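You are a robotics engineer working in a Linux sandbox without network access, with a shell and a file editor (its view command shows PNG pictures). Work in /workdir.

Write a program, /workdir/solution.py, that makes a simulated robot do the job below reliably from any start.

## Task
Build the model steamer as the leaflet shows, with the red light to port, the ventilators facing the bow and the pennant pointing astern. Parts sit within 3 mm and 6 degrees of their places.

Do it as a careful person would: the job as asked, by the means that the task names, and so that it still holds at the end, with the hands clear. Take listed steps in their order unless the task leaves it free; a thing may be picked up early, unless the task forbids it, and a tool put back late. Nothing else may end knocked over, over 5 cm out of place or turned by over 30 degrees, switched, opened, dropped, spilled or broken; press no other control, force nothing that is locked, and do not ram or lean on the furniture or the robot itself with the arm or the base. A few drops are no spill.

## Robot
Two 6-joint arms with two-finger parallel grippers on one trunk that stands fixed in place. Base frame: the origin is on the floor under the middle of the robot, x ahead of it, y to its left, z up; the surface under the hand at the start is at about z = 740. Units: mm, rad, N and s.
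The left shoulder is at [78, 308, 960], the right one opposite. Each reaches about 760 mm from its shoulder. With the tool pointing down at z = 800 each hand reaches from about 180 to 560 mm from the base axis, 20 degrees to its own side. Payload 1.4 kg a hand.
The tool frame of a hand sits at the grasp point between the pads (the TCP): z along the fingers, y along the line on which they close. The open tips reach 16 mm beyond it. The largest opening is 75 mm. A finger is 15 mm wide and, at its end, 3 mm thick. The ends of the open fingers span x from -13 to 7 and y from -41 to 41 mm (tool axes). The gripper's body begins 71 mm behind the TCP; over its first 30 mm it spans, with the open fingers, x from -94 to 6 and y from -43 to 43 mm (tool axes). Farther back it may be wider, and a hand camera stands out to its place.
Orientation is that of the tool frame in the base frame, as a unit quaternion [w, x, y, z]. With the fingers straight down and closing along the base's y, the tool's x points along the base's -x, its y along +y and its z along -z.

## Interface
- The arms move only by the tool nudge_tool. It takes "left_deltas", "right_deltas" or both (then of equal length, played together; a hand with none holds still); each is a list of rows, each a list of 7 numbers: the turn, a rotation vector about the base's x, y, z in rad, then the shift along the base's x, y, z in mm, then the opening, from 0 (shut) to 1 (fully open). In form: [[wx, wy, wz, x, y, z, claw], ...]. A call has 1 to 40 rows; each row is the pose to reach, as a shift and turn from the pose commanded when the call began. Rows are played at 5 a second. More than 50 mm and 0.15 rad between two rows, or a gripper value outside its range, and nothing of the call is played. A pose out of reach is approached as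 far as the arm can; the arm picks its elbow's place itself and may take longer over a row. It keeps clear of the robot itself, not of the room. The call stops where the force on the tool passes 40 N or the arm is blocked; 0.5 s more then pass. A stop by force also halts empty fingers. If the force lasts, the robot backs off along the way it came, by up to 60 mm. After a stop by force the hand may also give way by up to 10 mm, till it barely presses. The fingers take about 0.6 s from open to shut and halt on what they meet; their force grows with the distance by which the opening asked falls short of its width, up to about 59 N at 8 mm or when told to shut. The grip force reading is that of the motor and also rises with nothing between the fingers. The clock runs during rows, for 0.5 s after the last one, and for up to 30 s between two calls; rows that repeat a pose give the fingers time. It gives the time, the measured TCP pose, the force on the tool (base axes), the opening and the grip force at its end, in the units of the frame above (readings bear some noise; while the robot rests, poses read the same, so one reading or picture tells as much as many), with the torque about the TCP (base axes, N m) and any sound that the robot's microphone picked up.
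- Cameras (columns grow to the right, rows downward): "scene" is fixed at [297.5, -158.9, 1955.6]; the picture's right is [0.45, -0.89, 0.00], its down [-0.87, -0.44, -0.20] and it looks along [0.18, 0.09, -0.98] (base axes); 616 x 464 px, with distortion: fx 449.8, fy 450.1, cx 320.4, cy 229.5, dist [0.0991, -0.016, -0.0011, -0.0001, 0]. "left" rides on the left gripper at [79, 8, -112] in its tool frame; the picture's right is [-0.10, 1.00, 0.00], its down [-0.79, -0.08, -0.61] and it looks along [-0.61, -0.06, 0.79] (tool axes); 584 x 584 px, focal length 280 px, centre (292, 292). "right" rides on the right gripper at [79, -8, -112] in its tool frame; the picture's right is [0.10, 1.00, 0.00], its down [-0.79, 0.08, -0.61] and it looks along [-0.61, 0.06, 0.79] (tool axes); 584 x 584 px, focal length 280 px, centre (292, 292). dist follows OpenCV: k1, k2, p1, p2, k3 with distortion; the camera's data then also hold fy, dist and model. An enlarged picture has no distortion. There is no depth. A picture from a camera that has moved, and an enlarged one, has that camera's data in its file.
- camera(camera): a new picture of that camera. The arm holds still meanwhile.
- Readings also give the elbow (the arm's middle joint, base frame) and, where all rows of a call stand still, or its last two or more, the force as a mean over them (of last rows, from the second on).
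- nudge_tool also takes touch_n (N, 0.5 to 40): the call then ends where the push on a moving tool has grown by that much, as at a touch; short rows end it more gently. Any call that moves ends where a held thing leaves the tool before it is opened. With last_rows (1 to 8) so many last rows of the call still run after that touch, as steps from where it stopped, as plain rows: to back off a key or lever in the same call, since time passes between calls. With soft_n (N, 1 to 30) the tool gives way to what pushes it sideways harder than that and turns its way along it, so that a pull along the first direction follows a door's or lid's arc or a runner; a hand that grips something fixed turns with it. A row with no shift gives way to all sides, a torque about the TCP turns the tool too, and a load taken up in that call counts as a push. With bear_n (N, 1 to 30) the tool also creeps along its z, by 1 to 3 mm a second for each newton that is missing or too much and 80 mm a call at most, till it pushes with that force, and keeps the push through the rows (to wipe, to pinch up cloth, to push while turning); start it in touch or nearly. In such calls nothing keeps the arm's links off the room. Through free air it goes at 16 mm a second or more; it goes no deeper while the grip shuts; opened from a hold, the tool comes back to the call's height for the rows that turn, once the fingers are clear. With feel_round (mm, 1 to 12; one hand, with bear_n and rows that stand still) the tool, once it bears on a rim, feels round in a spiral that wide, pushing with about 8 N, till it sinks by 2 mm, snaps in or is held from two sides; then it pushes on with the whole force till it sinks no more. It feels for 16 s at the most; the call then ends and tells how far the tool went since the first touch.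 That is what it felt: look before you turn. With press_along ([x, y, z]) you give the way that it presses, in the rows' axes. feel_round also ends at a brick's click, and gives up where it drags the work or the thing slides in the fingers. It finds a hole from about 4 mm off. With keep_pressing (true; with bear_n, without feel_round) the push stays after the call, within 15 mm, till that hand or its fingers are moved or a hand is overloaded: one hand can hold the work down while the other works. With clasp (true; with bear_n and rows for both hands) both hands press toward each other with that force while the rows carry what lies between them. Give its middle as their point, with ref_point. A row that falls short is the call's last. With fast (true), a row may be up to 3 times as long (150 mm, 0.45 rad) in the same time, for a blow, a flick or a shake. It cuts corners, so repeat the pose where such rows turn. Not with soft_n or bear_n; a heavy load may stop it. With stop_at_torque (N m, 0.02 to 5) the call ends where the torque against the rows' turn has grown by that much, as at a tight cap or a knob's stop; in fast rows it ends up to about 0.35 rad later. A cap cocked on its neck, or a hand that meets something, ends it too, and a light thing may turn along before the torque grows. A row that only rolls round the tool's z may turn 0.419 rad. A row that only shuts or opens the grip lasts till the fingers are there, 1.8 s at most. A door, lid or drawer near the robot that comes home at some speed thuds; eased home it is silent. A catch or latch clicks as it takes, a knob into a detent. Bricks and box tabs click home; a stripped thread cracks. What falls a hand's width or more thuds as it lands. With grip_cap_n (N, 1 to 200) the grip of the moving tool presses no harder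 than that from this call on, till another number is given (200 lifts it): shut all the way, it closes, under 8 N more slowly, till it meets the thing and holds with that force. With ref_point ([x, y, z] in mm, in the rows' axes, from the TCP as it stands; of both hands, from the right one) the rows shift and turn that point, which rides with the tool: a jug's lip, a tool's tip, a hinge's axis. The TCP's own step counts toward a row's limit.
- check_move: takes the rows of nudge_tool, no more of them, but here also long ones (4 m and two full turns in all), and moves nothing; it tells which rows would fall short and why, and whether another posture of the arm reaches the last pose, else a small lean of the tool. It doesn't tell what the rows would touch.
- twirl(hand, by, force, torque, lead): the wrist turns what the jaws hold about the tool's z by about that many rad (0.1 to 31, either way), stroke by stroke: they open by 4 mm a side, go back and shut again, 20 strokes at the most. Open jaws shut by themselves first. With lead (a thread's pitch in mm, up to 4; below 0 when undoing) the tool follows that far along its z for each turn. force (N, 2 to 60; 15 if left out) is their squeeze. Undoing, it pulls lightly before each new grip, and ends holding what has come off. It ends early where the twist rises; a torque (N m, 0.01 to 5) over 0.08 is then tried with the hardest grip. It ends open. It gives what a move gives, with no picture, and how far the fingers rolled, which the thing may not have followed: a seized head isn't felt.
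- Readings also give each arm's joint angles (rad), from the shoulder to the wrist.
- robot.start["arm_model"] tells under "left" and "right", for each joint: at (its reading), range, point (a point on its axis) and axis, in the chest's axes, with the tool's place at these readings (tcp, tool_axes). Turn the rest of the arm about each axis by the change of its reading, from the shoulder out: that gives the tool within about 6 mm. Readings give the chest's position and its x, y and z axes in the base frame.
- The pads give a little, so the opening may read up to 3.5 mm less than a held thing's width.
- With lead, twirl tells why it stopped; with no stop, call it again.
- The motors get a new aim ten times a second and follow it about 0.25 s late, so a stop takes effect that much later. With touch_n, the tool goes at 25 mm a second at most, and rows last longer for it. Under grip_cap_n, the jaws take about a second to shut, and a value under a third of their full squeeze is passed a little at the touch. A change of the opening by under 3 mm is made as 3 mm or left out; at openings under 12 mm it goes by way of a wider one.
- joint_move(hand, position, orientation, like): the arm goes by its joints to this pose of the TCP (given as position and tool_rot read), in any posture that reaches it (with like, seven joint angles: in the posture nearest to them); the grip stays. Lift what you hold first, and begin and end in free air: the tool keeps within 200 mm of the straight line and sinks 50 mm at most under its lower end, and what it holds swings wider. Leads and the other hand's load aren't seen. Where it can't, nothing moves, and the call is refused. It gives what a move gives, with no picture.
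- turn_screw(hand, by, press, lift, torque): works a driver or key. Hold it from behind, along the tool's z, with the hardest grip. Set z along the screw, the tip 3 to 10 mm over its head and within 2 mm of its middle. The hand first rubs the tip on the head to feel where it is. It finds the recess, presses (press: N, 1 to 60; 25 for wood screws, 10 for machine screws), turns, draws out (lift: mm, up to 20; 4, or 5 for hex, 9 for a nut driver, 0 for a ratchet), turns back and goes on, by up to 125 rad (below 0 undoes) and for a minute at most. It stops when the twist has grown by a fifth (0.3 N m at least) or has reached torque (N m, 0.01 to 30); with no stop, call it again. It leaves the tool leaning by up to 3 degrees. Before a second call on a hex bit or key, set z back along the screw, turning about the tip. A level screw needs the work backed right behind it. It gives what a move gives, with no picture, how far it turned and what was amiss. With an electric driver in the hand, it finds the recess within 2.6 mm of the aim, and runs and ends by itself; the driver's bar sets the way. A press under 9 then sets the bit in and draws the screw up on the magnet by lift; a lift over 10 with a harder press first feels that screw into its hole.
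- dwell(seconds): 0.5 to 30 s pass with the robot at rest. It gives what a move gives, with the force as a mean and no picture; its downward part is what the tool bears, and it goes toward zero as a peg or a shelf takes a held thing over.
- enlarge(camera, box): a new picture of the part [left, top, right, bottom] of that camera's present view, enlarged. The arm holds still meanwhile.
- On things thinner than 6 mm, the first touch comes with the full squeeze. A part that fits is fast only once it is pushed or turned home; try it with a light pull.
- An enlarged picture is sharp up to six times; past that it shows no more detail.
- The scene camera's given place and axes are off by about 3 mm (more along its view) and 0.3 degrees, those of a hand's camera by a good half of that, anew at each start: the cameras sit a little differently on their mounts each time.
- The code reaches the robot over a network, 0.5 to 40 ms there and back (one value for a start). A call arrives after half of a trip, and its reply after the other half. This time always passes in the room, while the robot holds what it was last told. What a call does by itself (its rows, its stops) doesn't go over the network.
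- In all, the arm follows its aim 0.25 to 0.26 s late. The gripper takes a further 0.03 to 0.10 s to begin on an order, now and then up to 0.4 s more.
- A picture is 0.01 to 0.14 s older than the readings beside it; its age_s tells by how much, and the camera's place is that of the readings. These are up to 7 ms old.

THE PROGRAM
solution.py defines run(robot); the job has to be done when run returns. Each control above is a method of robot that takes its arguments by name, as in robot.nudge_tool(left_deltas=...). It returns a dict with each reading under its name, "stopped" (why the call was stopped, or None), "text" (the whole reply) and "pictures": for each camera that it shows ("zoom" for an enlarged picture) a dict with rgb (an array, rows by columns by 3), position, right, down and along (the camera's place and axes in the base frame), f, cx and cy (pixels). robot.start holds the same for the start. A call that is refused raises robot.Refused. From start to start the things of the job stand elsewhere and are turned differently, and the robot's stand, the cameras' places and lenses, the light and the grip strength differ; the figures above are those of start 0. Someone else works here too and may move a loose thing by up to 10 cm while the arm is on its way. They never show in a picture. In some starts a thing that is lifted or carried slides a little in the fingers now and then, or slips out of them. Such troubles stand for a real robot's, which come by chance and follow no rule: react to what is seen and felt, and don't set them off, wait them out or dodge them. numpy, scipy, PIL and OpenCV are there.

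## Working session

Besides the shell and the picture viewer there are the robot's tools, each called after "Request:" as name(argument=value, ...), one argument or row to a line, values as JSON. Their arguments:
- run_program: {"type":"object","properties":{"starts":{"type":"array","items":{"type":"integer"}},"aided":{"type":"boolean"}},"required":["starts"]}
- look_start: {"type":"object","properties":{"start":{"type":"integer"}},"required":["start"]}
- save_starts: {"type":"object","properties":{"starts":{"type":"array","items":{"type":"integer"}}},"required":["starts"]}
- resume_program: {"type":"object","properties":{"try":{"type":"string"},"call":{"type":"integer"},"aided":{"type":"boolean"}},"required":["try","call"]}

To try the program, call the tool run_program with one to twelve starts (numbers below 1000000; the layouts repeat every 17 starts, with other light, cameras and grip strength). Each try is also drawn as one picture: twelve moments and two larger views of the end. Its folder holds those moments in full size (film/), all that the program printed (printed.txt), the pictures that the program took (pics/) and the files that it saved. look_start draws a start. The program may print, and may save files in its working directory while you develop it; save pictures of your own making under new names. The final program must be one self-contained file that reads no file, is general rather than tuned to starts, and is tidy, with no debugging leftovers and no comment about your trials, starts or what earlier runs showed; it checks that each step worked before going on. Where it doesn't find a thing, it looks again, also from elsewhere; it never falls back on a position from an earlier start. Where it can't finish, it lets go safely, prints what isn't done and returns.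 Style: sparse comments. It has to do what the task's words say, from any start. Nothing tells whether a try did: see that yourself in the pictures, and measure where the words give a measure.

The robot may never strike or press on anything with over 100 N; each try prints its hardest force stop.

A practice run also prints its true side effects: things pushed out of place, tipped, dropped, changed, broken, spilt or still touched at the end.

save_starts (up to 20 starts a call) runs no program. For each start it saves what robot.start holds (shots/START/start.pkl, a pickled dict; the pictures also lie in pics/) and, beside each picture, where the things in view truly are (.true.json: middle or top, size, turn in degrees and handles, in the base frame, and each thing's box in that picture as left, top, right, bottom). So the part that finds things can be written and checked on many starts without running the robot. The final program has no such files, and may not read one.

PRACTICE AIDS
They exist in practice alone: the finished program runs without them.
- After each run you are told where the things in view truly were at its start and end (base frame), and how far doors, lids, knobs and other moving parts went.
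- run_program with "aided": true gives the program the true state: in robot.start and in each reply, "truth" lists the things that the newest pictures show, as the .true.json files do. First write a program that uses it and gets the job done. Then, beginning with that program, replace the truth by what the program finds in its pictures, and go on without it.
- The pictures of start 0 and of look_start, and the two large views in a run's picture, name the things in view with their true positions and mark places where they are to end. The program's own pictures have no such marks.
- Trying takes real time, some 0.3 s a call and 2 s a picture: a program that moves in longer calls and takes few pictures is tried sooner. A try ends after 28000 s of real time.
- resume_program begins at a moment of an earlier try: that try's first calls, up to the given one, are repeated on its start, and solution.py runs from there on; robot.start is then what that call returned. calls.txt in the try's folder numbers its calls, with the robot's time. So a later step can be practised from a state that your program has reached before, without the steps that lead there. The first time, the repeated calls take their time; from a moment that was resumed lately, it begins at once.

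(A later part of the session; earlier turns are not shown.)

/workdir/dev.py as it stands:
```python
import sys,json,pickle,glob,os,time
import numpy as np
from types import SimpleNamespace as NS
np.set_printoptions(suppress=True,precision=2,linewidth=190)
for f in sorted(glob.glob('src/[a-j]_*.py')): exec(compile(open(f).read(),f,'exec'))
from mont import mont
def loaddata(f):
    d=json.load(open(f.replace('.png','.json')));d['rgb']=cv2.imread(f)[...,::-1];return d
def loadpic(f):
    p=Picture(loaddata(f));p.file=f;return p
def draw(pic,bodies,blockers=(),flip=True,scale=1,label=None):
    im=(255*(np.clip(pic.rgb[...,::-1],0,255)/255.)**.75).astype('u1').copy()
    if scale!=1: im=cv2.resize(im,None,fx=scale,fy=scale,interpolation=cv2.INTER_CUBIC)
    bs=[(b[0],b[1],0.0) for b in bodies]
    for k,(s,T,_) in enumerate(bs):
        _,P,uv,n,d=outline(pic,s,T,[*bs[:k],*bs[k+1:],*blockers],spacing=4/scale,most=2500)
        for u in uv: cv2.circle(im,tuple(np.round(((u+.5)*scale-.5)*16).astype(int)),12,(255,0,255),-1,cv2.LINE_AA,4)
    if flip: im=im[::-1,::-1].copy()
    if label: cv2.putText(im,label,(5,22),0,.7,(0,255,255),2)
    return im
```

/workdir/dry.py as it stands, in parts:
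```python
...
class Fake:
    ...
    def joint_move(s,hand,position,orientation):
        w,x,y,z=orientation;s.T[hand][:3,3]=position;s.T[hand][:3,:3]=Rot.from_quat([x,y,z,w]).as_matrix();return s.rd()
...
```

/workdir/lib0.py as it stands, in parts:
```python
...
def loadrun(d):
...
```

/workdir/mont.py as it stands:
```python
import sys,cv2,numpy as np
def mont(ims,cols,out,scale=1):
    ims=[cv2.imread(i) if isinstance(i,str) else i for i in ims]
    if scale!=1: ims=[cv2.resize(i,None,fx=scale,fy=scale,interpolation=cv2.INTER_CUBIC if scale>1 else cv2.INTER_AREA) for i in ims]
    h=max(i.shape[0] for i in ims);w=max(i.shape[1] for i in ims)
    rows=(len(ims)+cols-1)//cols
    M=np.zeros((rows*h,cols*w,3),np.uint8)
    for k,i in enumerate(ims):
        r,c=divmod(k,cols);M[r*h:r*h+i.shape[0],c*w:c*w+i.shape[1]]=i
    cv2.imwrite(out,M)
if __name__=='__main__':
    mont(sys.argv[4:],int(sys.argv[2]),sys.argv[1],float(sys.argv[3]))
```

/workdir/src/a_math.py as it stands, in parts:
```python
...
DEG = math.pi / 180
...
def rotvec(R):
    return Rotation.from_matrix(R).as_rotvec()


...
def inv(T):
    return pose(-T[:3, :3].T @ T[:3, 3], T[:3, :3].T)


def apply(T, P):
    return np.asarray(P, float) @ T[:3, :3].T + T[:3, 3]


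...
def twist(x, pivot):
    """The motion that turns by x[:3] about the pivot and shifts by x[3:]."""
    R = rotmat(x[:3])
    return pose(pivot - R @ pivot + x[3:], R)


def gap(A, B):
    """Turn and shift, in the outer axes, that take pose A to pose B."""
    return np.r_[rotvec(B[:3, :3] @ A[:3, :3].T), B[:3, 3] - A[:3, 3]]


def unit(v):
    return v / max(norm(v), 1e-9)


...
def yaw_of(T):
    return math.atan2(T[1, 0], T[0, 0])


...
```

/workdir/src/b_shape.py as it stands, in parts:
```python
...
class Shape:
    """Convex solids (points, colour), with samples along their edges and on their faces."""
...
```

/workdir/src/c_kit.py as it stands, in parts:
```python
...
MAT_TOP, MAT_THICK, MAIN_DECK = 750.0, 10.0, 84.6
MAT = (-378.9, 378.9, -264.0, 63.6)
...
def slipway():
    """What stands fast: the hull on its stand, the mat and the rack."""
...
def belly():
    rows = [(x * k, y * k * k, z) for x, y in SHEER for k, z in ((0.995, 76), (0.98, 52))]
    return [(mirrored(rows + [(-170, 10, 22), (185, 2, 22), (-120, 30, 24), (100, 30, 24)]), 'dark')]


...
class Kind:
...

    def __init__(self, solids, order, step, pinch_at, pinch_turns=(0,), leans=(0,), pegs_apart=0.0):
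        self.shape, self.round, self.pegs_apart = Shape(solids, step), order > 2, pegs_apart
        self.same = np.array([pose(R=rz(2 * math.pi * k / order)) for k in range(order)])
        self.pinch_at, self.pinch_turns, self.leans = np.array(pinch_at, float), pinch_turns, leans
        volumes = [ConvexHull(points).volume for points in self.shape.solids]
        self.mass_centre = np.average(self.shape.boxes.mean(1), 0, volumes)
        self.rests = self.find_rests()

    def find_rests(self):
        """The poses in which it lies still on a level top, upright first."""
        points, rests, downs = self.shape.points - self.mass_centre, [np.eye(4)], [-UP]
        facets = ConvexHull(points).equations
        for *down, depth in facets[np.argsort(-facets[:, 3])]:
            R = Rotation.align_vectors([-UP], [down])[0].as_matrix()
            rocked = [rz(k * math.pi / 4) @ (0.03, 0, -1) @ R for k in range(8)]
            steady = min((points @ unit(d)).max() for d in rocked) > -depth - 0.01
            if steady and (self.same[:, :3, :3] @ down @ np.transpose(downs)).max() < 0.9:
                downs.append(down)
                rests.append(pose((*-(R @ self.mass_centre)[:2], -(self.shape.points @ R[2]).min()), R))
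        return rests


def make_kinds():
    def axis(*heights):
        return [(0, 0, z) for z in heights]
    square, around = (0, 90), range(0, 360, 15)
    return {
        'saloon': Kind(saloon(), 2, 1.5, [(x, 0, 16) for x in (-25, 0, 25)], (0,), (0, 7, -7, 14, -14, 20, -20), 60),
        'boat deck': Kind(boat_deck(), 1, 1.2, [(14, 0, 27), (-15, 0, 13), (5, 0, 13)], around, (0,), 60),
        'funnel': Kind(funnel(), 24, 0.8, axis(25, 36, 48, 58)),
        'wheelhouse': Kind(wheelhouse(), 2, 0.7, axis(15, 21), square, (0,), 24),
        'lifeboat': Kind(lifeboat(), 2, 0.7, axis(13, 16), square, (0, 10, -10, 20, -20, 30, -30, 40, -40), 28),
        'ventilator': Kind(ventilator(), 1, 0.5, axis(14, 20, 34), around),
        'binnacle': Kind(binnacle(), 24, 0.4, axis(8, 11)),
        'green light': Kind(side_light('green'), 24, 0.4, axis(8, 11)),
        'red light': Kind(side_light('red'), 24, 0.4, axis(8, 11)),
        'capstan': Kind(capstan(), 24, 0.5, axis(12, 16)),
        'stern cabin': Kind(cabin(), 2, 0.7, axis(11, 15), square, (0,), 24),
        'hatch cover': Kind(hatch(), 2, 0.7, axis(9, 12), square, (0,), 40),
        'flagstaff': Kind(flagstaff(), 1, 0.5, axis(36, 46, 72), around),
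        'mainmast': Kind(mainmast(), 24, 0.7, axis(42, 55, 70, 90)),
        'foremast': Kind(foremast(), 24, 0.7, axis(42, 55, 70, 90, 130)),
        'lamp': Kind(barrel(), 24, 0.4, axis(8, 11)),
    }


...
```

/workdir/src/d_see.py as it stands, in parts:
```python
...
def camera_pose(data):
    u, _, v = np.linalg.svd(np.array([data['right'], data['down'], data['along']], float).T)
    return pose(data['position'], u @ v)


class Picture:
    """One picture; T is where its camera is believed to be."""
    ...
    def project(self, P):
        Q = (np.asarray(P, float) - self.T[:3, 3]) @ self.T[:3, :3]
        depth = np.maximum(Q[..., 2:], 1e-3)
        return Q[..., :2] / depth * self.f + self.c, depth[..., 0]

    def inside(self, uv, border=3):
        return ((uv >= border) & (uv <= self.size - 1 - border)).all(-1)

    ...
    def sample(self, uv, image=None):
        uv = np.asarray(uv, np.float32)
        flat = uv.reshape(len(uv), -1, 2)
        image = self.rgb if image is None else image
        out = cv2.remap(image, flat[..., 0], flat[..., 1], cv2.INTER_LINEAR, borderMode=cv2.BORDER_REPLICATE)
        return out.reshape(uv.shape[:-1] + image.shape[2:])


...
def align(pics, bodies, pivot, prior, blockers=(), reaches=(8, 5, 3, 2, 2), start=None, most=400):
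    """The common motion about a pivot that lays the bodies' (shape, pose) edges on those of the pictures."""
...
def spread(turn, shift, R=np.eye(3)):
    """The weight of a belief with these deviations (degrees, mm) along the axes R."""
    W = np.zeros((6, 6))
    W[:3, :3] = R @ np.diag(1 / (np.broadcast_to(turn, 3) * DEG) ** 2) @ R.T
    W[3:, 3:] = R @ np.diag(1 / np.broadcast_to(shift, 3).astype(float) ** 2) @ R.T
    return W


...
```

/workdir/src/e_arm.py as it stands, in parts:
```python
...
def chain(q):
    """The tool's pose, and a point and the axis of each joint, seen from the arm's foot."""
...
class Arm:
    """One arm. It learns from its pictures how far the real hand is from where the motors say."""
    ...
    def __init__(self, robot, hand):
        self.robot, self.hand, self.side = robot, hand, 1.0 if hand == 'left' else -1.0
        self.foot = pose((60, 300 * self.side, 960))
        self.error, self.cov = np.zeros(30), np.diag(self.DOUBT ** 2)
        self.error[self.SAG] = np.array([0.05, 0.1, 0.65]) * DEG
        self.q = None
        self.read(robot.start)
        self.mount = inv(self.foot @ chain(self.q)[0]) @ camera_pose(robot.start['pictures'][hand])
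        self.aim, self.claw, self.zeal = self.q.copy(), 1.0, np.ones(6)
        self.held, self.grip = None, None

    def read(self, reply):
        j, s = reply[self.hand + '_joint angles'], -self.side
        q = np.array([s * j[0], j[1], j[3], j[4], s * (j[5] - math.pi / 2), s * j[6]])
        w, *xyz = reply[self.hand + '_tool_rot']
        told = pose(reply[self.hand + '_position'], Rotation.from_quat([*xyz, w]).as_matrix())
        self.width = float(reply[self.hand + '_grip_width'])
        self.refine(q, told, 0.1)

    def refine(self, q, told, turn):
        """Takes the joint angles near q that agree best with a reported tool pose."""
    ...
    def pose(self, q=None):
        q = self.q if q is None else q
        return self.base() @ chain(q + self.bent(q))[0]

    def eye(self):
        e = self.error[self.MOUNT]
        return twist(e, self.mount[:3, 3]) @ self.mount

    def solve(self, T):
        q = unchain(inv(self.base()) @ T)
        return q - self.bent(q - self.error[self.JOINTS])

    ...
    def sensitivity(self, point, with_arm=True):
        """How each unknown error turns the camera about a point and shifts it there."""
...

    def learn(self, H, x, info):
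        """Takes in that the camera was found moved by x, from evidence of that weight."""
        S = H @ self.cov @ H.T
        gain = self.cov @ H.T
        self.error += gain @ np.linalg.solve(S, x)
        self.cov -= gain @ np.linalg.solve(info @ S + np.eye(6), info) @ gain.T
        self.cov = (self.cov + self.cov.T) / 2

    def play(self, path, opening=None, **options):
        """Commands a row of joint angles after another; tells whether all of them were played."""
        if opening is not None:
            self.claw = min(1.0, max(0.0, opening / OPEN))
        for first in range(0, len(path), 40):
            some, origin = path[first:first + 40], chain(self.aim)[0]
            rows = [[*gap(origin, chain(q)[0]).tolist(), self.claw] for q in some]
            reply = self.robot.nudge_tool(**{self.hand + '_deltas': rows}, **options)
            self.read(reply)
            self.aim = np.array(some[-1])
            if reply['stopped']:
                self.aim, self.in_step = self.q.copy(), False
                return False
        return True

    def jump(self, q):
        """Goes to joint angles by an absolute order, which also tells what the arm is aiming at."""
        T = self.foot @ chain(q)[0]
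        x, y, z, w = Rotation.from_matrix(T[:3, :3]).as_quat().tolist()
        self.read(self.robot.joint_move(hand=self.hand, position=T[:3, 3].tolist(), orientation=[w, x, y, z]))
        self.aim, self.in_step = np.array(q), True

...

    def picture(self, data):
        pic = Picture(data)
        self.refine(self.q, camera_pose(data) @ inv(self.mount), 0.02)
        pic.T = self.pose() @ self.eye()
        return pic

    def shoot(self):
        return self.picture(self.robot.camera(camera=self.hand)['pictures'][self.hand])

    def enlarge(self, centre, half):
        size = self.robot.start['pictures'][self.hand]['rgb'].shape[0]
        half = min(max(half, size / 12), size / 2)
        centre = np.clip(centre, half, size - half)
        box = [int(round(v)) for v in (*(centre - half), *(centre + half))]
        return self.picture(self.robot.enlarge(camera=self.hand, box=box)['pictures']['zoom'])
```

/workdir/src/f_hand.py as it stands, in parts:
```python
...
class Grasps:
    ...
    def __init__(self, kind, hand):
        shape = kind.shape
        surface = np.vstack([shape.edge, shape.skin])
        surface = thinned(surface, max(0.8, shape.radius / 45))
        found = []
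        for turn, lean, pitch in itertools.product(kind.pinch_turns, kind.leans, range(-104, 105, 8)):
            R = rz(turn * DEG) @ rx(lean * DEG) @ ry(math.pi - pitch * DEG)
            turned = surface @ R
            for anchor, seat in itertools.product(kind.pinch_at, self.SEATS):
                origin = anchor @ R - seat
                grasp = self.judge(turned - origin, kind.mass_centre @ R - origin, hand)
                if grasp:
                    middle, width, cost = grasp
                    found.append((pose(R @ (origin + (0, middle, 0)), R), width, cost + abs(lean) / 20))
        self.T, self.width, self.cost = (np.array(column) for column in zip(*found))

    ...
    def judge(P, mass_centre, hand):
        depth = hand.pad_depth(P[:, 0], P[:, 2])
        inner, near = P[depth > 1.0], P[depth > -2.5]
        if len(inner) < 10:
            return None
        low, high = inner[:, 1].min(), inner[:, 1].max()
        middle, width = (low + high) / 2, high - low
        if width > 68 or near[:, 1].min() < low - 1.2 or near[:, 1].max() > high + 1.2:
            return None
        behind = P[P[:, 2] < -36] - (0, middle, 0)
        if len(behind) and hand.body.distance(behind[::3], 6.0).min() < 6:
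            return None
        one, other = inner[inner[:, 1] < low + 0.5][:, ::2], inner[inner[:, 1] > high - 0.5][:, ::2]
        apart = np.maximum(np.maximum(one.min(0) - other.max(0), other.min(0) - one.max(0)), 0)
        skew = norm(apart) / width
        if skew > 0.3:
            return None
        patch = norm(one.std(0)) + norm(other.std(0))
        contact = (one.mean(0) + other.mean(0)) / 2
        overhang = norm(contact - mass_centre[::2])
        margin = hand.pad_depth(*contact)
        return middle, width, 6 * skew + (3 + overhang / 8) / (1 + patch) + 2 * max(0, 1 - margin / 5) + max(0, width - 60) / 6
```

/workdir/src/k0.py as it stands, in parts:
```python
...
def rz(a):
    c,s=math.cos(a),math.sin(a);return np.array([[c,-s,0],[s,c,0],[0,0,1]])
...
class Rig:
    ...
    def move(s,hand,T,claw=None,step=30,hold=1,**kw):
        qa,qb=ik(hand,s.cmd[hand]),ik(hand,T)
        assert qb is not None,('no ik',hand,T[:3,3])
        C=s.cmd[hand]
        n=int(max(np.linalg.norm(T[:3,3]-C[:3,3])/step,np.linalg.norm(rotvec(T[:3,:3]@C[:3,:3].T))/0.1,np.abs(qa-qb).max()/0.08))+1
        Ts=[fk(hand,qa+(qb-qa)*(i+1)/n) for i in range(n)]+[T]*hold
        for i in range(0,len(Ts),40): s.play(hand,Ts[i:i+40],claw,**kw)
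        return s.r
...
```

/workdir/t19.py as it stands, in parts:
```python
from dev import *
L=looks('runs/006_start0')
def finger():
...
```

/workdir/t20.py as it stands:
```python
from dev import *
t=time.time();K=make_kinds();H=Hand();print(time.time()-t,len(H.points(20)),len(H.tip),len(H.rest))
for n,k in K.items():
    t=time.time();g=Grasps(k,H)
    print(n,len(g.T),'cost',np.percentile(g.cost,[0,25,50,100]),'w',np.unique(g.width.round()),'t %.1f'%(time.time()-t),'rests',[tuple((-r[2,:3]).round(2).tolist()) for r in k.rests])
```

```bash
cd /workdir && python3 - <<'E'
import json
for s in (10,7,8):
    d=json.load(open(f'shots/{s}/pics/000_scene.true.json'))
    print(s,[k for k in d])
    for t in d['things']:
        if s==10 or t.get('tilt',0)>3: print('  ',{k:v for k,v in t.items() if k!='box'})
E
cat runs/009_start0/printed.txt | head; head -5 runs/009_start0/calls.txt; python3 - <<'E'
import pickle
s=pickle.load(open('/workdir/shots/0/start.pkl','rb'));print(s.keys());print(s['pictures']['left'].keys())
l=pickle.load(open('/workdir/runs/004_start0/log.pkl','rb'))
for e in l[:3]: print(e['kind'],{k:(v if k!='truth' else len(v)) for k,v in e['r'].items()})
E
```

```text
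10 ['time_s', 'things']
   {'name': 'long saloon', 'centre': [360.0, 305.0, 764.0], 'size': [150.0, 56.0, 28.0], 'yaw': -90.0, 'tilt': 0, 'foot_top_z': [750.0, 778.0]}
   {'name': 'boat deck', 'centre': [440.0, -260.0, 768.0], 'size': [170.0, 98.0, 36.0], 'yaw': -90.0, 'tilt': 0, 'foot_top_z': [750.0, 786.0], 'handles': [[440.0, -230.0, 763.0]]}
   {'name': 'wheelhouse', 'centre': [632.0, 343.0, 769.0], 'size': [30.0, 44.0, 38.0], 'yaw': 73.0, 'tilt': 0, 'foot_top_z': [750.0, 788.0]}
   {'name': 'stern cabin', 'centre': [370.0, 185.0, 761.0], 'size': [28.0, 44.0, 22.0], 'yaw': 104.0, 'tilt': 0, 'foot_top_z': [750.0, 772.0]}
   {'name': 'funnel', 'centre': [716.0, 369.0, 774.0], 'size': [26.0, 26.0, 68.0], 'yaw': -59.0, 'tilt': 0, 'foot_top_z': [740.0, 808.0]}
   {'name': 'brass binnacle', 'centre': [396.0, 84.0, 760.0], 'size': [15.0, 15.0, 20.0], 'yaw': -22.0, 'tilt': 0, 'foot_top_z': [750.0, 770.0]}
   {'name': 'capstan', 'centre': [448.0, 203.0, 759.0], 'size': [22.0, 21.0, 19.0], 'yaw': 176.0, 'tilt': 0, 'foot_top_z': [750.0, 769.0]}
   {'name': 'red side light', 'centre': [487.0, -34.0, 759.0], 'size': [13.0, 13.0, 19.0], 'yaw': 121.0, 'tilt': 0, 'foot_top_z': [750.0, 769.0]}
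   {'name': 'cowl ventilator', 'centre': [430.0, -369.0, 762.0], 'size': [15.0, 18.0, 44.0], 'yaw': -111.0, 'tilt': 0, 'foot_top_z': [740.0, 784.0]}
   {'name': 'lifeboat', 'centre': [348.0, -14.0, 761.0], 'size': [66.0, 20.0, 22.0], 'yaw': -162.0, 'tilt': 0, 'foot_top_z': [750.0, 772.0]}
   {'name': 'hatch cover', 'centre': [436.0, -83.0, 758.0], 'size': [34.0, 46.0, 16.0], 'yaw': 164.0, 'tilt': 0, 'foot_top_z': [750.0, 766.0]}
   {'name': 'green side light', 'centre': [542.0, -439.0, 749.0], 'size': [13.0, 13.0, 19.0], 'yaw': -119.0, 'tilt': 0, 'foot_top_z': [740.0, 759.0]}
   {'name': 'cowl ventilator', 'centre': [574.0, -263.0, 772.0], 'size': [15.0, 18.0, 44.0], 'yaw': -129.0, 'tilt': 0, 'foot_top_z': [750.0, 794.0]}
   {'name': 'lifeboat', 'centre': [304.0, 118.0, 749.0], 'size': [66.0, 20.0, 22.0], 'yaw': 90.0, 'tilt': 82, 'foot_top_z': [736.0, 762.0]}
   {'name': 'hatch cover', 'centre': [332.0, -80.0, 758.0], 'size': [34.0, 46.0, 16.0], 'yaw': -61.0, 'tilt': 0, 'foot_top_z': [750.0, 766.0]}
   {'name': 'foremast', 'centre': [340.0, -210.0, 826.0], 'size': [14.0, 14.0, 153.0], 'yaw': -90.0, 'tilt': 0, 'foot_top_z': [750.0, 903.0]}
7 ['time_s', 'things']
   {'name': 'wheelhouse', 'centre': [561.0, 315.0, 765.0], 'size': [30.0, 44.0, 38.0], 'yaw': -60.0, 'tilt': 17, 'foot_top_z': [740.0, 790.0]}
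   {'name': 'red side light', 'centre': [661.0, -383.0, 746.0], 'size': [13.0, 13.0, 19.0], 'yaw': 92.0, 'tilt': 90, 'foot_top_z': [738.0, 754.0]}
8 ['time_s', 'things']
   {'name': 'brass binnacle', 'centre': [727.0, 329.0, 747.0], 'size': [15.0, 15.0, 20.0], 'yaw': 164.0, 'tilt': 90, 'foot_top_z': [737.0, 758.0]}
   {'name': 'red side light', 'centre': [350.0, -185.0, 746.0], 'size': [13.0, 13.0, 19.0], 'yaw': 91.0, 'tilt': 93, 'foot_top_z': [739.0, 753.0]}
1 1.1 s joint_move
2 2.5 s nudge_tool
3 3.8 s nudge_tool
4 5.1 s nudge_tool
5 6.5 s nudge_tool
dict_keys(['stopped', 'text', 't', 'left_position', 'left_tool_rot', 'left_ft_force', 'left_torque', 'left_grip_width', 'left_grasp_force', 'left_joint angles', 'left_elbow', 'right_position', 'right_tool_rot', 'right_ft_force', 'right_torque', 'right_grip_width', 'right_grasp_force', 'right_joint angles', 'right_elbow', 'chest position', 'chest axes', 'pictures', 'arm_model'])
dict_keys(['position', 'right', 'down', 'along', 'f', 'cx', 'cy', 'age_s', 'rgb'])
move {'stopped': None, 'text': "t: 2.6\nleft_position: [309.9, 336.5, 879.8]\nleft_tool_rot: [0.113, 0.374, 0.919, -0.049]\nleft_ft_force: [3.9, 1.6, 0.5]\nleft_torque: [0.03, 0.09, 0.02]\nleft_grip_width: 75.0\nleft_grasp_force: 0.0\nleft_joint angles: [-0.14, -0.031, 0.0, 2.244, 0.78, 1.374, -0.899]\nleft_elbow: [71.9, 302.1, 1224.1]\nright_position: [284.8, -166.7, 1013.2]\nright_tool_rot: [-0.011, -0.001, 1.0, 0.002]\nright_ft_force: [-0.9, -0.5, -0.5]\nright_torque: [0.02, -0.03, 0.02]\nright_grip_width: 75.0\nright_grasp_force: 0.0\nright_joint angles: [0.456, 0.131, 0.0, 1.559, 1.471, 1.559, 0.452]\nright_elbow: [109.1, -275.9, 1222.1]\nleft joints allow a turn about the tool's z of: [1.047, -3.142]\nchest position: [0.0, 0.0, 960.1]\nchest axes: [[1.0, 0.0, 0.0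], [0.0, 1.0, 0.0], [0.0, 0.0, 1.0]]", 't': 2.6, 'left_position': [309.9, 336.5, 879.8], 'left_tool_rot': [0.113, 0.374, 0.919, -0.049], 'left_ft_force': [3.9, 1.6, 0.5], 'left_torque': [0.03, 0.09, 0.02], 'left_grip_width': 75.0, 'left_grasp_force': 0.0, 'left_joint angles': [-0.14, -0.031, 0.0, 2.244, 0.78, 1.374, -0.899], 'left_elbow': [71.9, 302.1, 1224.1], 'right_position': [284.8, -166.7, 1013.2], 'right_tool_rot': [-0.011, -0.001, 1.0, 0.002], 'right_ft_force': [-0.9, -0.5, -0.5], 'right_torque': [0.02, -0.03, 0.02], 'right_grip_width': 75.0, 'right_grasp_force': 0.0, 'right_joint angles': [0.456, 0.131, 0.0, 1.559, 1.471, 1.559, 0.452], 'right_elbow': [109.1, -275.9, 1222.1], "left joints allow a turn about the tool's z of": [1.047, -3.142], 'chest position': [0.0, 0.0, 960.1], 'chest axes': [[1.0, 0.0, 0.0], [0.0, 1.0, 0.0], [0.0, 0.0, 1.0]], 'truth': 16}
cam {'stopped': None, 'text': 'taken', 'taken': '', 'truth': 16}
zoom {'stopped': None, 'text': '2.63 times; it has an f, cx and cy of its own', '2.63 times; it has an f, cx and cy of its own': '', 'truth': 16}
```

```bash
cd /workdir && python3 - <<'E'
s=open('src/c_kit.py').read()
s=s.replace('''    def __init__(self, solids, order, step, pinch_at, pinch_turns=(0,), leans=(0,), pegs_apart=0.0):
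        self.shape, self.round, self.pegs_apart = Shape(solids, step), order > 2, pegs_apart
''','''    def __init__(self, solids, order, step, pinch_at, pinch_turns=(0,), leans=(0,), pegs_apart=0.0, widest=68.0):
        self.shape, self.round, self.pegs_apart, self.widest = Shape(solids, step), order > 2, pegs_apart, widest
''')
s=s.replace("(0.03, 0, -1)","(0.16, 0, -1)").replace("> -depth - 0.01","> -depth - 0.03")
s=s.replace("around, (0,), 60),","around, (0,), 60, 28),").replace("axis(36, 46, 72), around),","axis(36, 46, 72), around, widest=7),")
open('src/c_kit.py','w').write(s)
s=open('src/f_hand.py').read()
s=s.replace("if grasp:\n","if grasp and grasp[1] < kind.widest:\n").replace("if width > 68 or near","if near")
open('src/f_hand.py','w').write(s)
E
python3 t20.py | cut -c1-250
cat > t21.py <<'E'
from dev import *
SL=Shape(slipway(),1.5);BE=Shape(belly(),6)
def find_mat(pic):
    x,y=np.mgrid[100:1100:3.0,-800:800:3.0]
    uv=pic.project(np.dstack([x,y,np.full_like(x,MAT_TOP)]))[0]
    r,g,b=(pic.sample(uv)*pic.inside(uv)[...,None]).transpose(2,0,1)
    mask=((g>1.17*r+2)&(g>1.03*b)).astype(np.uint8)
    mask=cv2.morphologyEx(mask,cv2.MORPH_OPEN,np.ones((5,5),np.uint8))
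    n,labels,stats,_=cv2.connectedComponentsWithStats(cv2.dilate(mask,np.ones((25,25),np.uint8)))
    mask=(labels==1+stats[1:,4].argmax())&(mask>0)
    (cx,cy),(a,b_),angle=cv2.minAreaRect(np.c_[x[mask],y[mask]].astype(np.float32))
    yaw=angle*DEG+(0 if a>b_ else math.pi/2)
    return mask,[pose((cx,cy,MAT_TOP),rz(t))@pose((0,-(MAT[2]+MAT[3])/2,0)) for t in (yaw,yaw+math.pi)],max(a,b_),min(a,b_)
ims=[]
for s in range(17):
    p=loadpic(f'shots/{s}/pics/000_scene.png')
    m,Ts,a,b=find_mat(p)
    fs=[align([p],[(SL,T)],T[:3,3],spread([.3,.3,2],[10,10,4]),[(BE,T,0.)],reaches=(8,5,3,2)) for T in Ts]
    k=int(fs[1].support>fs[0].support);T=fs[k].move@Ts[k]
    print(s,round(a),round(b),Ts[k][:3,3],T[:3,3],round(yaw_of(T)/DEG,1),[round(f.support,2) for f in fs])
E
python3 t21.py
```

```text
1.1973531246185303 1038 136 374
saloon 1235 cost [0.14 0.93 1.66 4.48] w [56. 58. 59. 60. 61. 62.] t 0.5 rests [(-0.0, -0.0, -1.0), (0.0, -0.0, 1.0), (-0.0, -1.0, -0.0), (-1.0, -0.0, -0.0)]
boat deck 206 cost [ 0.15  0.99  1.07 10.  ] w [10. 26. 27.] t 1.1 rests [(-0.0, -0.0, -1.0), (-0.2, -0.0, 0.98), (-0.04, -0.51, 0.86), (-0.04, 0.51, 0.86)]
funnel 432 cost [0.1  0.25 0.4  1.45] w [26.] t 0.1 rests [(-0.0, -0.0, -1.0), (0.96, -0.29, 0.0), (0.0, -0.0, 1.0)]
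wheelhouse 432 cost [0.14 0.18 0.22 0.41] w [30. 44.] t 0.1 rests [(-0.0, -0.0, -1.0), (1.0, -0.0, -0.0), (0.52, -0.0, 0.86), (0.0, 0.37, 0.93), (0.0, 1.0, -0.0)]
lifeboat 2347 cost [0.43 1.34 2.66 5.83] w [19. 20. 21. 22. 23. 24. 25. 53. 56. 61. 62. 63. 64. 65. 66.] t 0.6 rests [(-0.0, -0.0, -1.0), (-0.0, -0.98, -0.22), (0.0, 0.36, 0.93)]
ventilator 6381 cost [0.23 0.88 1.1  4.38] w [13. 14. 15. 16. 17. 18. 19.] t 1.3 rests [(-0.0, -0.0, -1.0), (-0.67, -0.74, -0.02), (-0.67, 0.74, -0.02), (-1.0, -0.0, -0.02), (-0.15, 0.99, -0.04), (-0.15, -0.99, -0.04), (1.0, -0.01, -0.07), (0.29, -0.
binnacle 216 cost [0.32 0.32 0.39 1.36] w [15.] t 0.0 rests [(-0.0, -0.0, -1.0), (-0.29, 0.96, -0.0), (0.0, -0.0, 1.0)]
green light 216 cost [0.3  0.31 0.36 1.28] w [13.] t 0.0 rests [(-0.0, -0.0, -1.0), (0.88, 0.47, 0.0), (0.0, -0.0, 1.0)]
red light 216 cost [0.3  0.31 0.36 1.28] w [13.] t 0.0 rests [(-0.0, -0.0, -1.0), (0.88, 0.47, 0.0), (0.0, -0.0, 1.0)]
capstan 216 cost [0.64 0.64 0.64 2.67] w [22.] t 0.0 rests [(-0.0, -0.0, -1.0), (0.0, -0.0, 1.0), (-0.29, -0.95, -0.14)]
stern cabin 432 cost [0.14 0.18 0.22 0.51] w [28. 44.] t 0.1 rests [(-0.0, -0.0, -1.0), (0.0, -0.0, 1.0), (1.0, -0.0, -0.0), (-0.0, -1.0, -0.0)]
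hatch cover 432 cost [0.14 0.18 0.22 0.92] w [34. 46.] t 0.1 rests [(-0.0, -0.0, -1.0), (0.0, -0.0, 1.0), (1.0, -0.0, -0.0), (-0.0, -1.0, -0.0)]
flagstaff 2807 cost [0.1  0.3  0.48 2.94] w [6. 7.] t 1.0 rests [(-0.0, -0.0, -1.0), (0.07, 1.0, -0.0), (0.07, -1.0, -0.0), (-0.47, 0.88, -0.0), (-0.47, -0.88, -0.0), (-0.88, 0.47, -0.0), (-0.88, -0.47, -0.0), (0.72, 0.59, -0.35), (0.72, -0.59, -0.35
mainmast 328 cost [0.12 0.34 0.49 1.75] w [10.] t 0.1 rests [(-0.0, -0.0, -1.0), (0.88, -0.47, 0.0)]
foremast 384 cost [0.13 0.45 0.76 9.27] w [ 7. 10. 12. 13. 14.] t 0.1 rests [(-0.0, -0.0, -1.0), (0.96, 0.29, -0.02)]
lamp 216 cost [0.26 0.27 0.36 1.21] w [18.] t 0.1 rests [(-0.0, -0.0, -1.0), (0.0, -0.0, 1.0), (0.77, 0.63, -0.0)]
0 741 315 [579.7 -81.5 750. ] [579.34 -81.49 743.23] -90.0 [0.41, 0.68]
1 429 315 [367.3 134.5 750. ] [369.63 134.5  745.31] 90.5 [0.28, 0.21]
2 742 318 [576.19 -33.57 750.  ] [577.72 -27.97 747.35] -89.7 [0.44, 0.69]
3 740 313 [572.03 -86.06 750.  ] [576.16 -78.25 745.32] -89.9 [0.27, 0.71]
4 723 315 [566.34  33.93 750.  ] [567.13  35.14 750.66] -91.2 [0.3, 0.45]
5 333 318 [380.8 230.5 750. ] [381.07 227.7  750.49] 89.8 [0.2, 0.17]
6 561 318 [581.2  20.5 750. ] [583.47  15.31 748.39] -89.8 [0.3, 0.4]
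7 443 316 [577.13  65.47 750.  ] [580.67  71.03 748.42] -90.0 [0.25, 0.26]
8 745 317 [628.37  24.94 750.  ] [629.97  22.7  748.82] -90.2 [0.36, 0.68]
9 741 315 [573.7  23.5 750. ] [575.92  21.57 744.44] -90.3 [0.34, 0.58]
10 393 237 [543.7  41.5 750. ] [540.75  45.47 748.39] -89.9 [0.27, 0.29]
11 747 318 [587.2  23.5 750. ] [586.78  23.96 753.24] -90.2 [0.38, 0.6]
12 750 321 [633.7  25.  750. ] [634.54  24.5  750.03] -89.9 [0.35, 0.63]
13 492 318 [578.2  37.  750. ] [580.19  41.62 749.71] -89.8 [0.24, 0.27]
14 750 318 [577.12 -31.73 750.  ] [575.28 -26.21 753.59] -90.0 [0.26, 0.59]
15 513 315 [579.7 -93.5 750. ] [579.08 -91.43 747.95] -89.9 [0.28, 0.36]
16 522 260 [298.72  75.89 750.  ] [301.26  70.41 748.71] 65.8 [0.19, 0.12]
```

```bash
cd /workdir && python3 - <<'E'
s=open('src/e_arm.py').read()
old=s[s.index("    def learn(self, H, x, info):"):s.index("    def play(")]
new='''    def learn(self, camera, pivot, info, with_arm=True):
        """Takes in where the camera was found, from evidence of that weight about the pivot."""
        H = self.sensitivity(pivot, with_arm)
        S, gain = H @ self.cov @ H.T, self.cov @ H.T
        before = self.pose()
        for _ in range(3):
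            now = (self.pose() if with_arm else before) @ self.eye()
            self.error += gain @ np.linalg.solve(S, motion(camera @ inv(now), pivot))
        self.cov -= gain @ np.linalg.solve(info @ S + np.eye(6), info) @ gain.T
        self.cov = (self.cov + self.cov.T) / 2

    def camera(self):
        return self.pose() @ self.eye()

    def doubt(self, pivot, with_arm=True):
        H = self.sensitivity(pivot, with_arm)
        return H @ self.cov @ H.T

'''
s=s.replace(old,new)
s=s.replace('''        self.read(self.robot.joint_move(hand=self.hand, position=T[:3, 3].tolist(), orientation=[w, x, y, z]))
''','''        s = -self.side
        like = [float(a) for a in (s * q[0], q[1], 0, q[2], q[3], s * q[4] + math.pi / 2, s * q[5])]
        self.read(self.robot.joint_move(hand=self.hand, position=T[:3, 3].tolist(), orientation=[w, x, y, z], like=like))
''')
s=s.replace("        self.held, self.grip = None, None\n","        self.held, self.grip, self.in_step = None, None, False\n")
old=s[s.index("    def picture(self, data):"):]
new='''    def picture(self, data):
        pic = Picture(data)
        self.refine(self.q, camera_pose(data) @ inv(self.mount), 0.02)
        pic.T = self.camera()
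        return pic

    def shoot(self):
        return self.picture(self.robot.camera(camera=self.hand)['pictures'][self.hand])

    def enlarge(self, centre, half):
        half = min(max(half, self.size / 12), self.size / 2)
        centre = np.clip(centre, half, self.size - half)
        box = [int(round(v)) for v in (*(centre - half), *(centre + half))]
        return self.picture(self.robot.enlarge(camera=self.hand, box=box)['pictures']['zoom'])

    def zoom(self, point, radius):
        x, y, depth = apply(inv(self.camera()), point)
        return self.enlarge(self.size / 2 + self.f * np.array([x, y]) / depth, self.f * radius / depth)
'''
s=s.replace(old,new)
s=s.replace('''        self.mount = inv(self.foot @ chain(self.q)[0]) @ camera_pose(robot.start['pictures'][hand])
''','''        first = robot.start['pictures'][hand]
        self.mount = inv(self.foot @ chain(self.q)[0]) @ camera_pose(first)
        self.f, self.size = first['f'], len(first['rgb'])
''')
open('src/e_arm.py','w').write(s)
s=open('src/a_math.py').read()
s=s.replace('''def unit(v):''','''def motion(move, pivot):
    """The inverse of twist."""
    return gap(pose(pivot), move @ pose(pivot))


def unit(v):''')
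open('src/a_math.py','w').write(s)
E
python3 - <<'E'
from dev import *
for st in range(0,17,4):
    s=pickle.load(open(f'/workdir/shots/{st}/start.pkl','rb'))
    for h in('left','right'):
        a=Arm(NS(start=s),h);print(st,h,a.q/DEG,a.mount[:3,3],rotvec(a.mount[:3,:3])/DEG,s[h+'_position'],s[h+'_tool_rot'])
E
```

```text
0 left [22.62  6.44 91.01 83.29 -0.43 22.4 ] [  78.94    7.53 -112.63] [-28.46 -31.47  91.81] [289.9, 415.3, 1010.4] [-0.007, -0.002, 1.0, 0.001]
0 right [26.07  7.46 89.3  84.31 -0.64 25.87] [  78.57   -7.85 -112.16] [-30.59 -27.75  81.21] [284.8, -166.6, 1013.2] [-0.011, -0.002, 1.0, 0.001]
4 left [-29.21  12.57  83.16  83.83   0.59 -28.87] [  78.95    7.31 -112.45] [-28.49 -31.36  91.8 ] [302.4, 138.2, 1012.5] [0.001, 0.003, 1.0, -0.006]
4 right [-33.97   4.61  93.05  82.01   1.11 -33.71] [  78.56   -8.83 -111.97] [-30.66 -27.72  81.1 ] [257.5, -466.4, 1009.9] [-0.003, 0.002, 1.0, -0.01]
8 left [32.46  4.92 92.89 81.91 -1.04 32.06] [  78.5     7.48 -112.66] [-28.39 -31.44  91.82] [263.0, 460.4, 1009.1] [-0.003, -0.004, 1.0, 0.009]
8 right [-33.47   4.81  92.87  82.01   0.8  -33.31] [  78.23   -6.96 -112.07] [-30.53 -27.73  81.11] [260.2, -464.1, 1009.6] [-0.002, 0.001, 1.0, -0.007]
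12 left [31.01  5.29 92.36 81.97 -1.03 30.58] [  79.53    7.83 -112.82] [-28.3  -31.37  91.78] [268.8, 455.1, 1009.6] [-0.002, -0.004, 1.0, 0.01]
12 right [28.91 11.99 83.59 83.22  0.09 28.51] [  79.64   -8.75 -112.33] [-30.38 -27.7   81.1 ] [304.6, -141.2, 1013.0] [0.009, -0.003, 1.0, 0.004]
16 left [17.32  7.16 90.06 83.19 -0.94 17.04] [  79.18    7.7  -112.61] [-28.33 -31.39  91.77] [303.3, 392.2, 1010.9] [-0.006, -0.003, 1.0, 0.007]
16 right [12.39  8.48 88.04 83.01 -0.51 12.38] [  79.3    -8.71 -111.9 ] [-30.45 -27.75  81.07] [319.6, -231.8, 1012.3] [0.002, 0.0, 1.0, 0.005]
```

```bash
cd /workdir && cat > t22.py <<'E'
from dev import *
from lib0 import loadrun
for run in ('runs/004_start0','runs/006_start0'):
  s=pickle.load(open(f'/workdir/shots/0/start.pkl','rb'))
  for h in('left','right'):
    a=Arm(NS(start=s),h);out=[];fresh=False
    for e in loadrun(run):
        if e['kind']=='move': a.read(e['r']);fresh=True
        elif e.get('cam')==h and fresh:
            C=camera_pose(json.load(open(e['file'].replace('.png','.json'))));M=inv(a.foot@chain(a.q)[0])@C
            out.append(np.r_[M[:3,3],rotvec(M[:3,:3])/DEG]);fresh=False
    out=np.array(out);print(run,h,len(out),np.median(out,0),out.std(0),np.abs(out-np.median(out,0)).max(0))
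E
python3 t22.py
```

```text
runs/004_start0 left 30 [  78.92    7.46 -112.59  -28.43  -31.4    91.83] [0.23 0.12 0.16 0.04 0.04 0.03] [0.53 0.28 0.32 0.16 0.14 0.08]
runs/004_start0 right 46 [  78.55   -8.19 -112.1   -30.56  -27.74   81.17] [0.33 0.29 0.21 0.05 0.04 0.03] [0.82 0.8  0.44 0.16 0.12 0.08]
runs/006_start0 left 9 [  78.73    7.54 -112.61  -28.44  -31.38   91.83] [0.24 0.23 0.15 0.03 0.03 0.04] [0.43 0.42 0.25 0.07 0.06 0.1 ]
runs/006_start0 right 8 [  79.42   -8.18 -112.51  -30.55  -27.79   81.13] [0.48 0.24 0.4  0.03 0.01 0.04] [0.93 0.63 0.89 0.09 0.03 0.09]
```

```bash
cd /workdir && cat > t22.py <<'E'
from dev import *
from lib0 import loadrun
def read_T(r,hand):
    w,x,y,z=r[hand+'_tool_rot']
    return pose(r[hand+'_position'],Rotation.from_quat([x,y,z,w]).as_matrix())
for run in ('runs/004_start0','runs/006_start0'):
  s=pickle.load(open(f'/workdir/shots/0/start.pkl','rb'))
  for h in('right',):
    a=Arm(NS(start=s),h);out=[];fresh=0
    for e in loadrun(run)[:130]:
        if e['kind']=='move': a.read(e['r']);fresh=0;print('move',e['hand'],gap(a.foot@chain(a.q)[0],read_T(e['r'],h))*[57,57,57,1,1,1],e['r'][h+'_position']) if e['hand']==h else 0
        elif e.get('cam')==h or (e['kind']=='zoom' and e.get('cam')==h):
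            C=camera_pose(json.load(open(e['file'].replace('.png','.json'))));M=inv(read_T(e['r'],h))@C
            print('     ',e['kind'],M[:3,3],rotvec(M[:3,:3])/DEG,C[:3,3])
E
python3 t22.py | head -70
```

```text
move right [0.01 0.15 0.04 0.03 0.   0.02] [370.4, -307.8, 955.7]
      cam [  78.61   -7.93 -112.2 ] [-30.66 -27.76  81.25] [ 315.5 -264.3 1073.7]
      zoom [  78.61   -7.93 -112.2 ] [-30.67 -27.76  81.24] [ 315.5 -264.3 1073.7]
move right [ 0.   -0.02 -0.02 -0.    0.01 -0.01] [383.7, -422.0, 953.3]
      cam [  78.63   -8.32 -112.15] [-30.57 -27.72  81.18] [ 340.3 -477.4 1071.1]
      zoom [  78.63   -8.32 -112.15] [-30.57 -27.72  81.18] [ 340.3 -477.4 1071.1]
move right [ 0.03  0.01  0.01  0.01  0.01 -0.  ] [415.1, -366.1, 981.9]
      cam [  78.41   -8.2  -112.21] [-30.58 -27.77  81.15] [ 335.6 -373.5 1093.4]
      zoom [  78.41   -8.2  -112.21] [-30.59 -27.77  81.15] [ 335.6 -373.5 1093.4]
move right [-0.03 -0.01 -0.07  0.01  0.    0.01] [549.7, -303.6, 880.4]
      cam [  78.13   -7.77 -111.88] [-30.53 -27.69  81.17] [ 470.9 -236.   969.3]
      zoom [  78.13   -7.77 -111.88] [-30.53 -27.68  81.18] [ 470.9 -236.   969.3]
move right [-0.05 -0.03  0.02 -0.01 -0.   -0.  ] [545.9, -441.3, 880.3]
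      cam [  78.92   -8.22 -112.47] [-30.57 -27.74  81.22] [ 457.8 -499.8  968.4]
      zoom [  78.87   -8.13 -112.46] [-30.57 -27.74  81.23] [ 457.8 -499.7  968.4]
move right [ 0.04 -0.05  0.05 -0.02  0.01  0.  ] [605.3, -380.0, 878.5]
      cam [  78.62   -7.86 -111.83] [-30.42 -27.74  81.2 ] [ 492.4 -389.4  955.4]
      zoom [  78.75   -7.86 -111.77] [-30.4  -27.72  81.21] [ 492.3 -389.4  955.3]
move right [-0.03  0.07  0.09  0.01 -0.    0.  ] [473.2, -372.5, 962.5]
      cam [  78.77   -7.93 -111.91] [-30.54 -27.71  81.27] [ 379.  -382.3 1061.6]
      zoom [  79.01   -7.94 -111.64] [-30.48 -27.62  81.3 ] [ 378.8 -382.3 1061.3]
move right [ 0.01  0.01 -0.    0.    0.01 -0.  ] [554.3, -484.5, 956.1]
      cam [  79.28   -8.24 -111.88] [-30.59 -27.72  81.14] [ 559.9 -498.9 1092.6]
      zoom [  79.28   -8.24 -111.88] [-30.59 -27.72  81.14] [ 559.9 -498.9 1092.6]
move right [ 0.   -0.   -0.01  0.    0.01 -0.  ] [554.3, -484.4, 956.0]
      cam [  79.37   -8.24 -111.83] [-30.61 -27.71  81.13] [ 559.9 -498.9 1092.5]
      zoom [  79.37   -8.24 -111.83] [-30.61 -27.71  81.12] [ 559.9 -498.9 1092.5]
move right [ 0.01 -0.04  0.03  0.   -0.01 -0.01] [484.6, -485.8, 945.9]
      cam [  78.56   -7.97 -112.34] [-30.56 -27.77  81.2 ] [ 389.8 -494.  1044.9]
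      zoom [  78.64   -7.97 -112.45] [-30.57 -27.79  81.2 ] [ 389.7 -494.  1045. ]
move right [ 0.   -0.01  0.04 -0.02  0.    0.01] [539.5, -442.7, 979.4]
      cam [  78.93   -8.15 -112.26] [-30.56 -27.71  81.25] [ 544.9 -457.2 1116. ]
      zoom [  78.93   -8.15 -112.26] [-30.56 -27.72  81.25] [ 544.9 -457.2 1116. ]
move right [ 0.   -0.02  0.03 -0.02  0.01  0.01] [539.5, -442.6, 979.4]
      cam [  78.96   -8.25 -112.13] [-30.56 -27.71  81.24] [ 545.  -457.2 1115.9]
      zoom [  78.96   -8.25 -112.13] [-30.56 -27.71  81.24] [ 545.  -457.2 1115.9]
move right [ 0.02  0.   -0.06 -0.01 -0.    0.  ] [470.2, -444.5, 968.8]
      cam [  78.49   -8.12 -112.07] [-30.55 -27.71  81.11] [ 375.7 -453.1 1067.7]
      zoom [  78.49   -8.12 -112.07] [-30.55 -27.71  81.1 ] [ 375.7 -453.1 1067.7]
move right [0.01 0.01 0.01 0.01 0.   0.01] [353.5, -118.9, 948.6]
      cam [  78.3    -7.51 -112.21] [-30.54 -27.8   81.16] [ 308.7  -81.9 1072.7]
      zoom [  78.3    -7.51 -112.21] [-30.54 -27.8   81.16] [ 308.7  -81.9 1072.7]
move right [-0.06 -0.05 -0.06  0.01 -0.    0.  ] [365.4, -212.5, 952.8]
      cam [  78.79   -8.58 -112.01] [-30.65 -27.63  81.13] [ 328.7 -261.  1075.8]
      zoom [  78.66   -8.44 -112.03] [-30.65 -27.61  81.11] [ 328.7 -260.8 1075.8]
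move right [-0.02 -0.01 -0.02 -0.    0.01  0.01] [382.4, -162.9, 974.0]
      cam [  78.3    -8.27 -112.15] [-30.58 -27.77  81.19] [ 304.4 -170.6 1086.4]
      zoom [  78.3    -8.27 -112.15] [-30.59 -27.79  81.18] [ 304.4 -170.6 1086.4]
move right [-0.02 -0.   -0.01 -0.01  0.   -0.  ] [282.0, 18.5, 879.2]
      cam [  78.38   -7.46 -112.19] [-30.55 -27.73  81.22] [202.8  86.  968.4]
      zoom [  78.38   -7.46 -112.19] [-30.55 -27.72  81.22] [202.8  86.  968.4]
move right [-0.04 -0.   -0.01  0.   -0.   -0.  ] [292.2, -142.9, 873.2]
      cam [  79.13   -8.44 -112.31] [-30.61 -27.78  81.13] [ 223.6 -221.5  963. ]
      zoom [  79.13   -8.44 -112.31] [-30.61 -27.78  81.14] [ 223.6 -221.5  963. ]
move right [ 0.09  0.09  0.02 -0.   -0.02  0.02] [393.8, -55.0, 875.4]
      cam [  78.72   -7.96 -111.83] [-30.56 -27.86  81.15] [333.3 -63.7 998. ]
      zoom [  78.72   -7.96 -111.83] [-30.56 -27.86  81.15] [333.3 -63.7 998. ]
move right [-0.04  0.07  0.05  0.01  0.01  0.  ] [261.7, -238.4, 952.7]
move right [-0.03  0.09  0.02 -0.    0.   -0.01] [177.7, -556.6, 1027.2]
move right [ 0.01 -0.01  0.    0.    0.01  0.  ] [349.7, -83.0, 1011.7]
      cam [  79.71   -8.17 -112.57] [-30.53 -27.78  81.18] [ 356.3 -216.3 1047.5]
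      zoom [  79.71   -8.17 -112.57] [-30.53 -27.78  81.18] [ 356.3 -216.3 1047.5]
      cam [  79.71   -8.17 -112.57] [-30.53 -27.77  81.19] [ 356.3 -216.3 1047.5]
      zoom [  79.71   -8.17 -112.57] [-30.53 -27.77  81.19] [ 356.3 -216.3 1047.5]
move right [-0.03  0.03  0.03  0.01  0.01  0.  ] [349.5, -82.9, 1011.4]
      cam [  79.64   -8.04 -112.67] [-30.44 -27.82  81.1 ] [ 356.2 -216.2 1047.3]
      zoom [  79.64   -8.04 -112.67] [-30.44 -27.82  81.1 ] [ 356.2 -216.2 1047.3]
      cam [  79.71   -8.04 -112.59] [-30.44 -27.82  81.1 ] [ 356.2 -216.2 1047.2]
      zoom [  79.71   -8.04 -112.59] [-30.45 -27.82  81.1 ] [ 356.2 -216.2 1047.2]
move right [-0.05 -0.07 -0.   -0.    0.01 -0.01] [349.4, -83.0, 1011.1]Exception ignored on flushing sys.stdout:
BrokenPipeError: [Errno 32] Broken pipe
```

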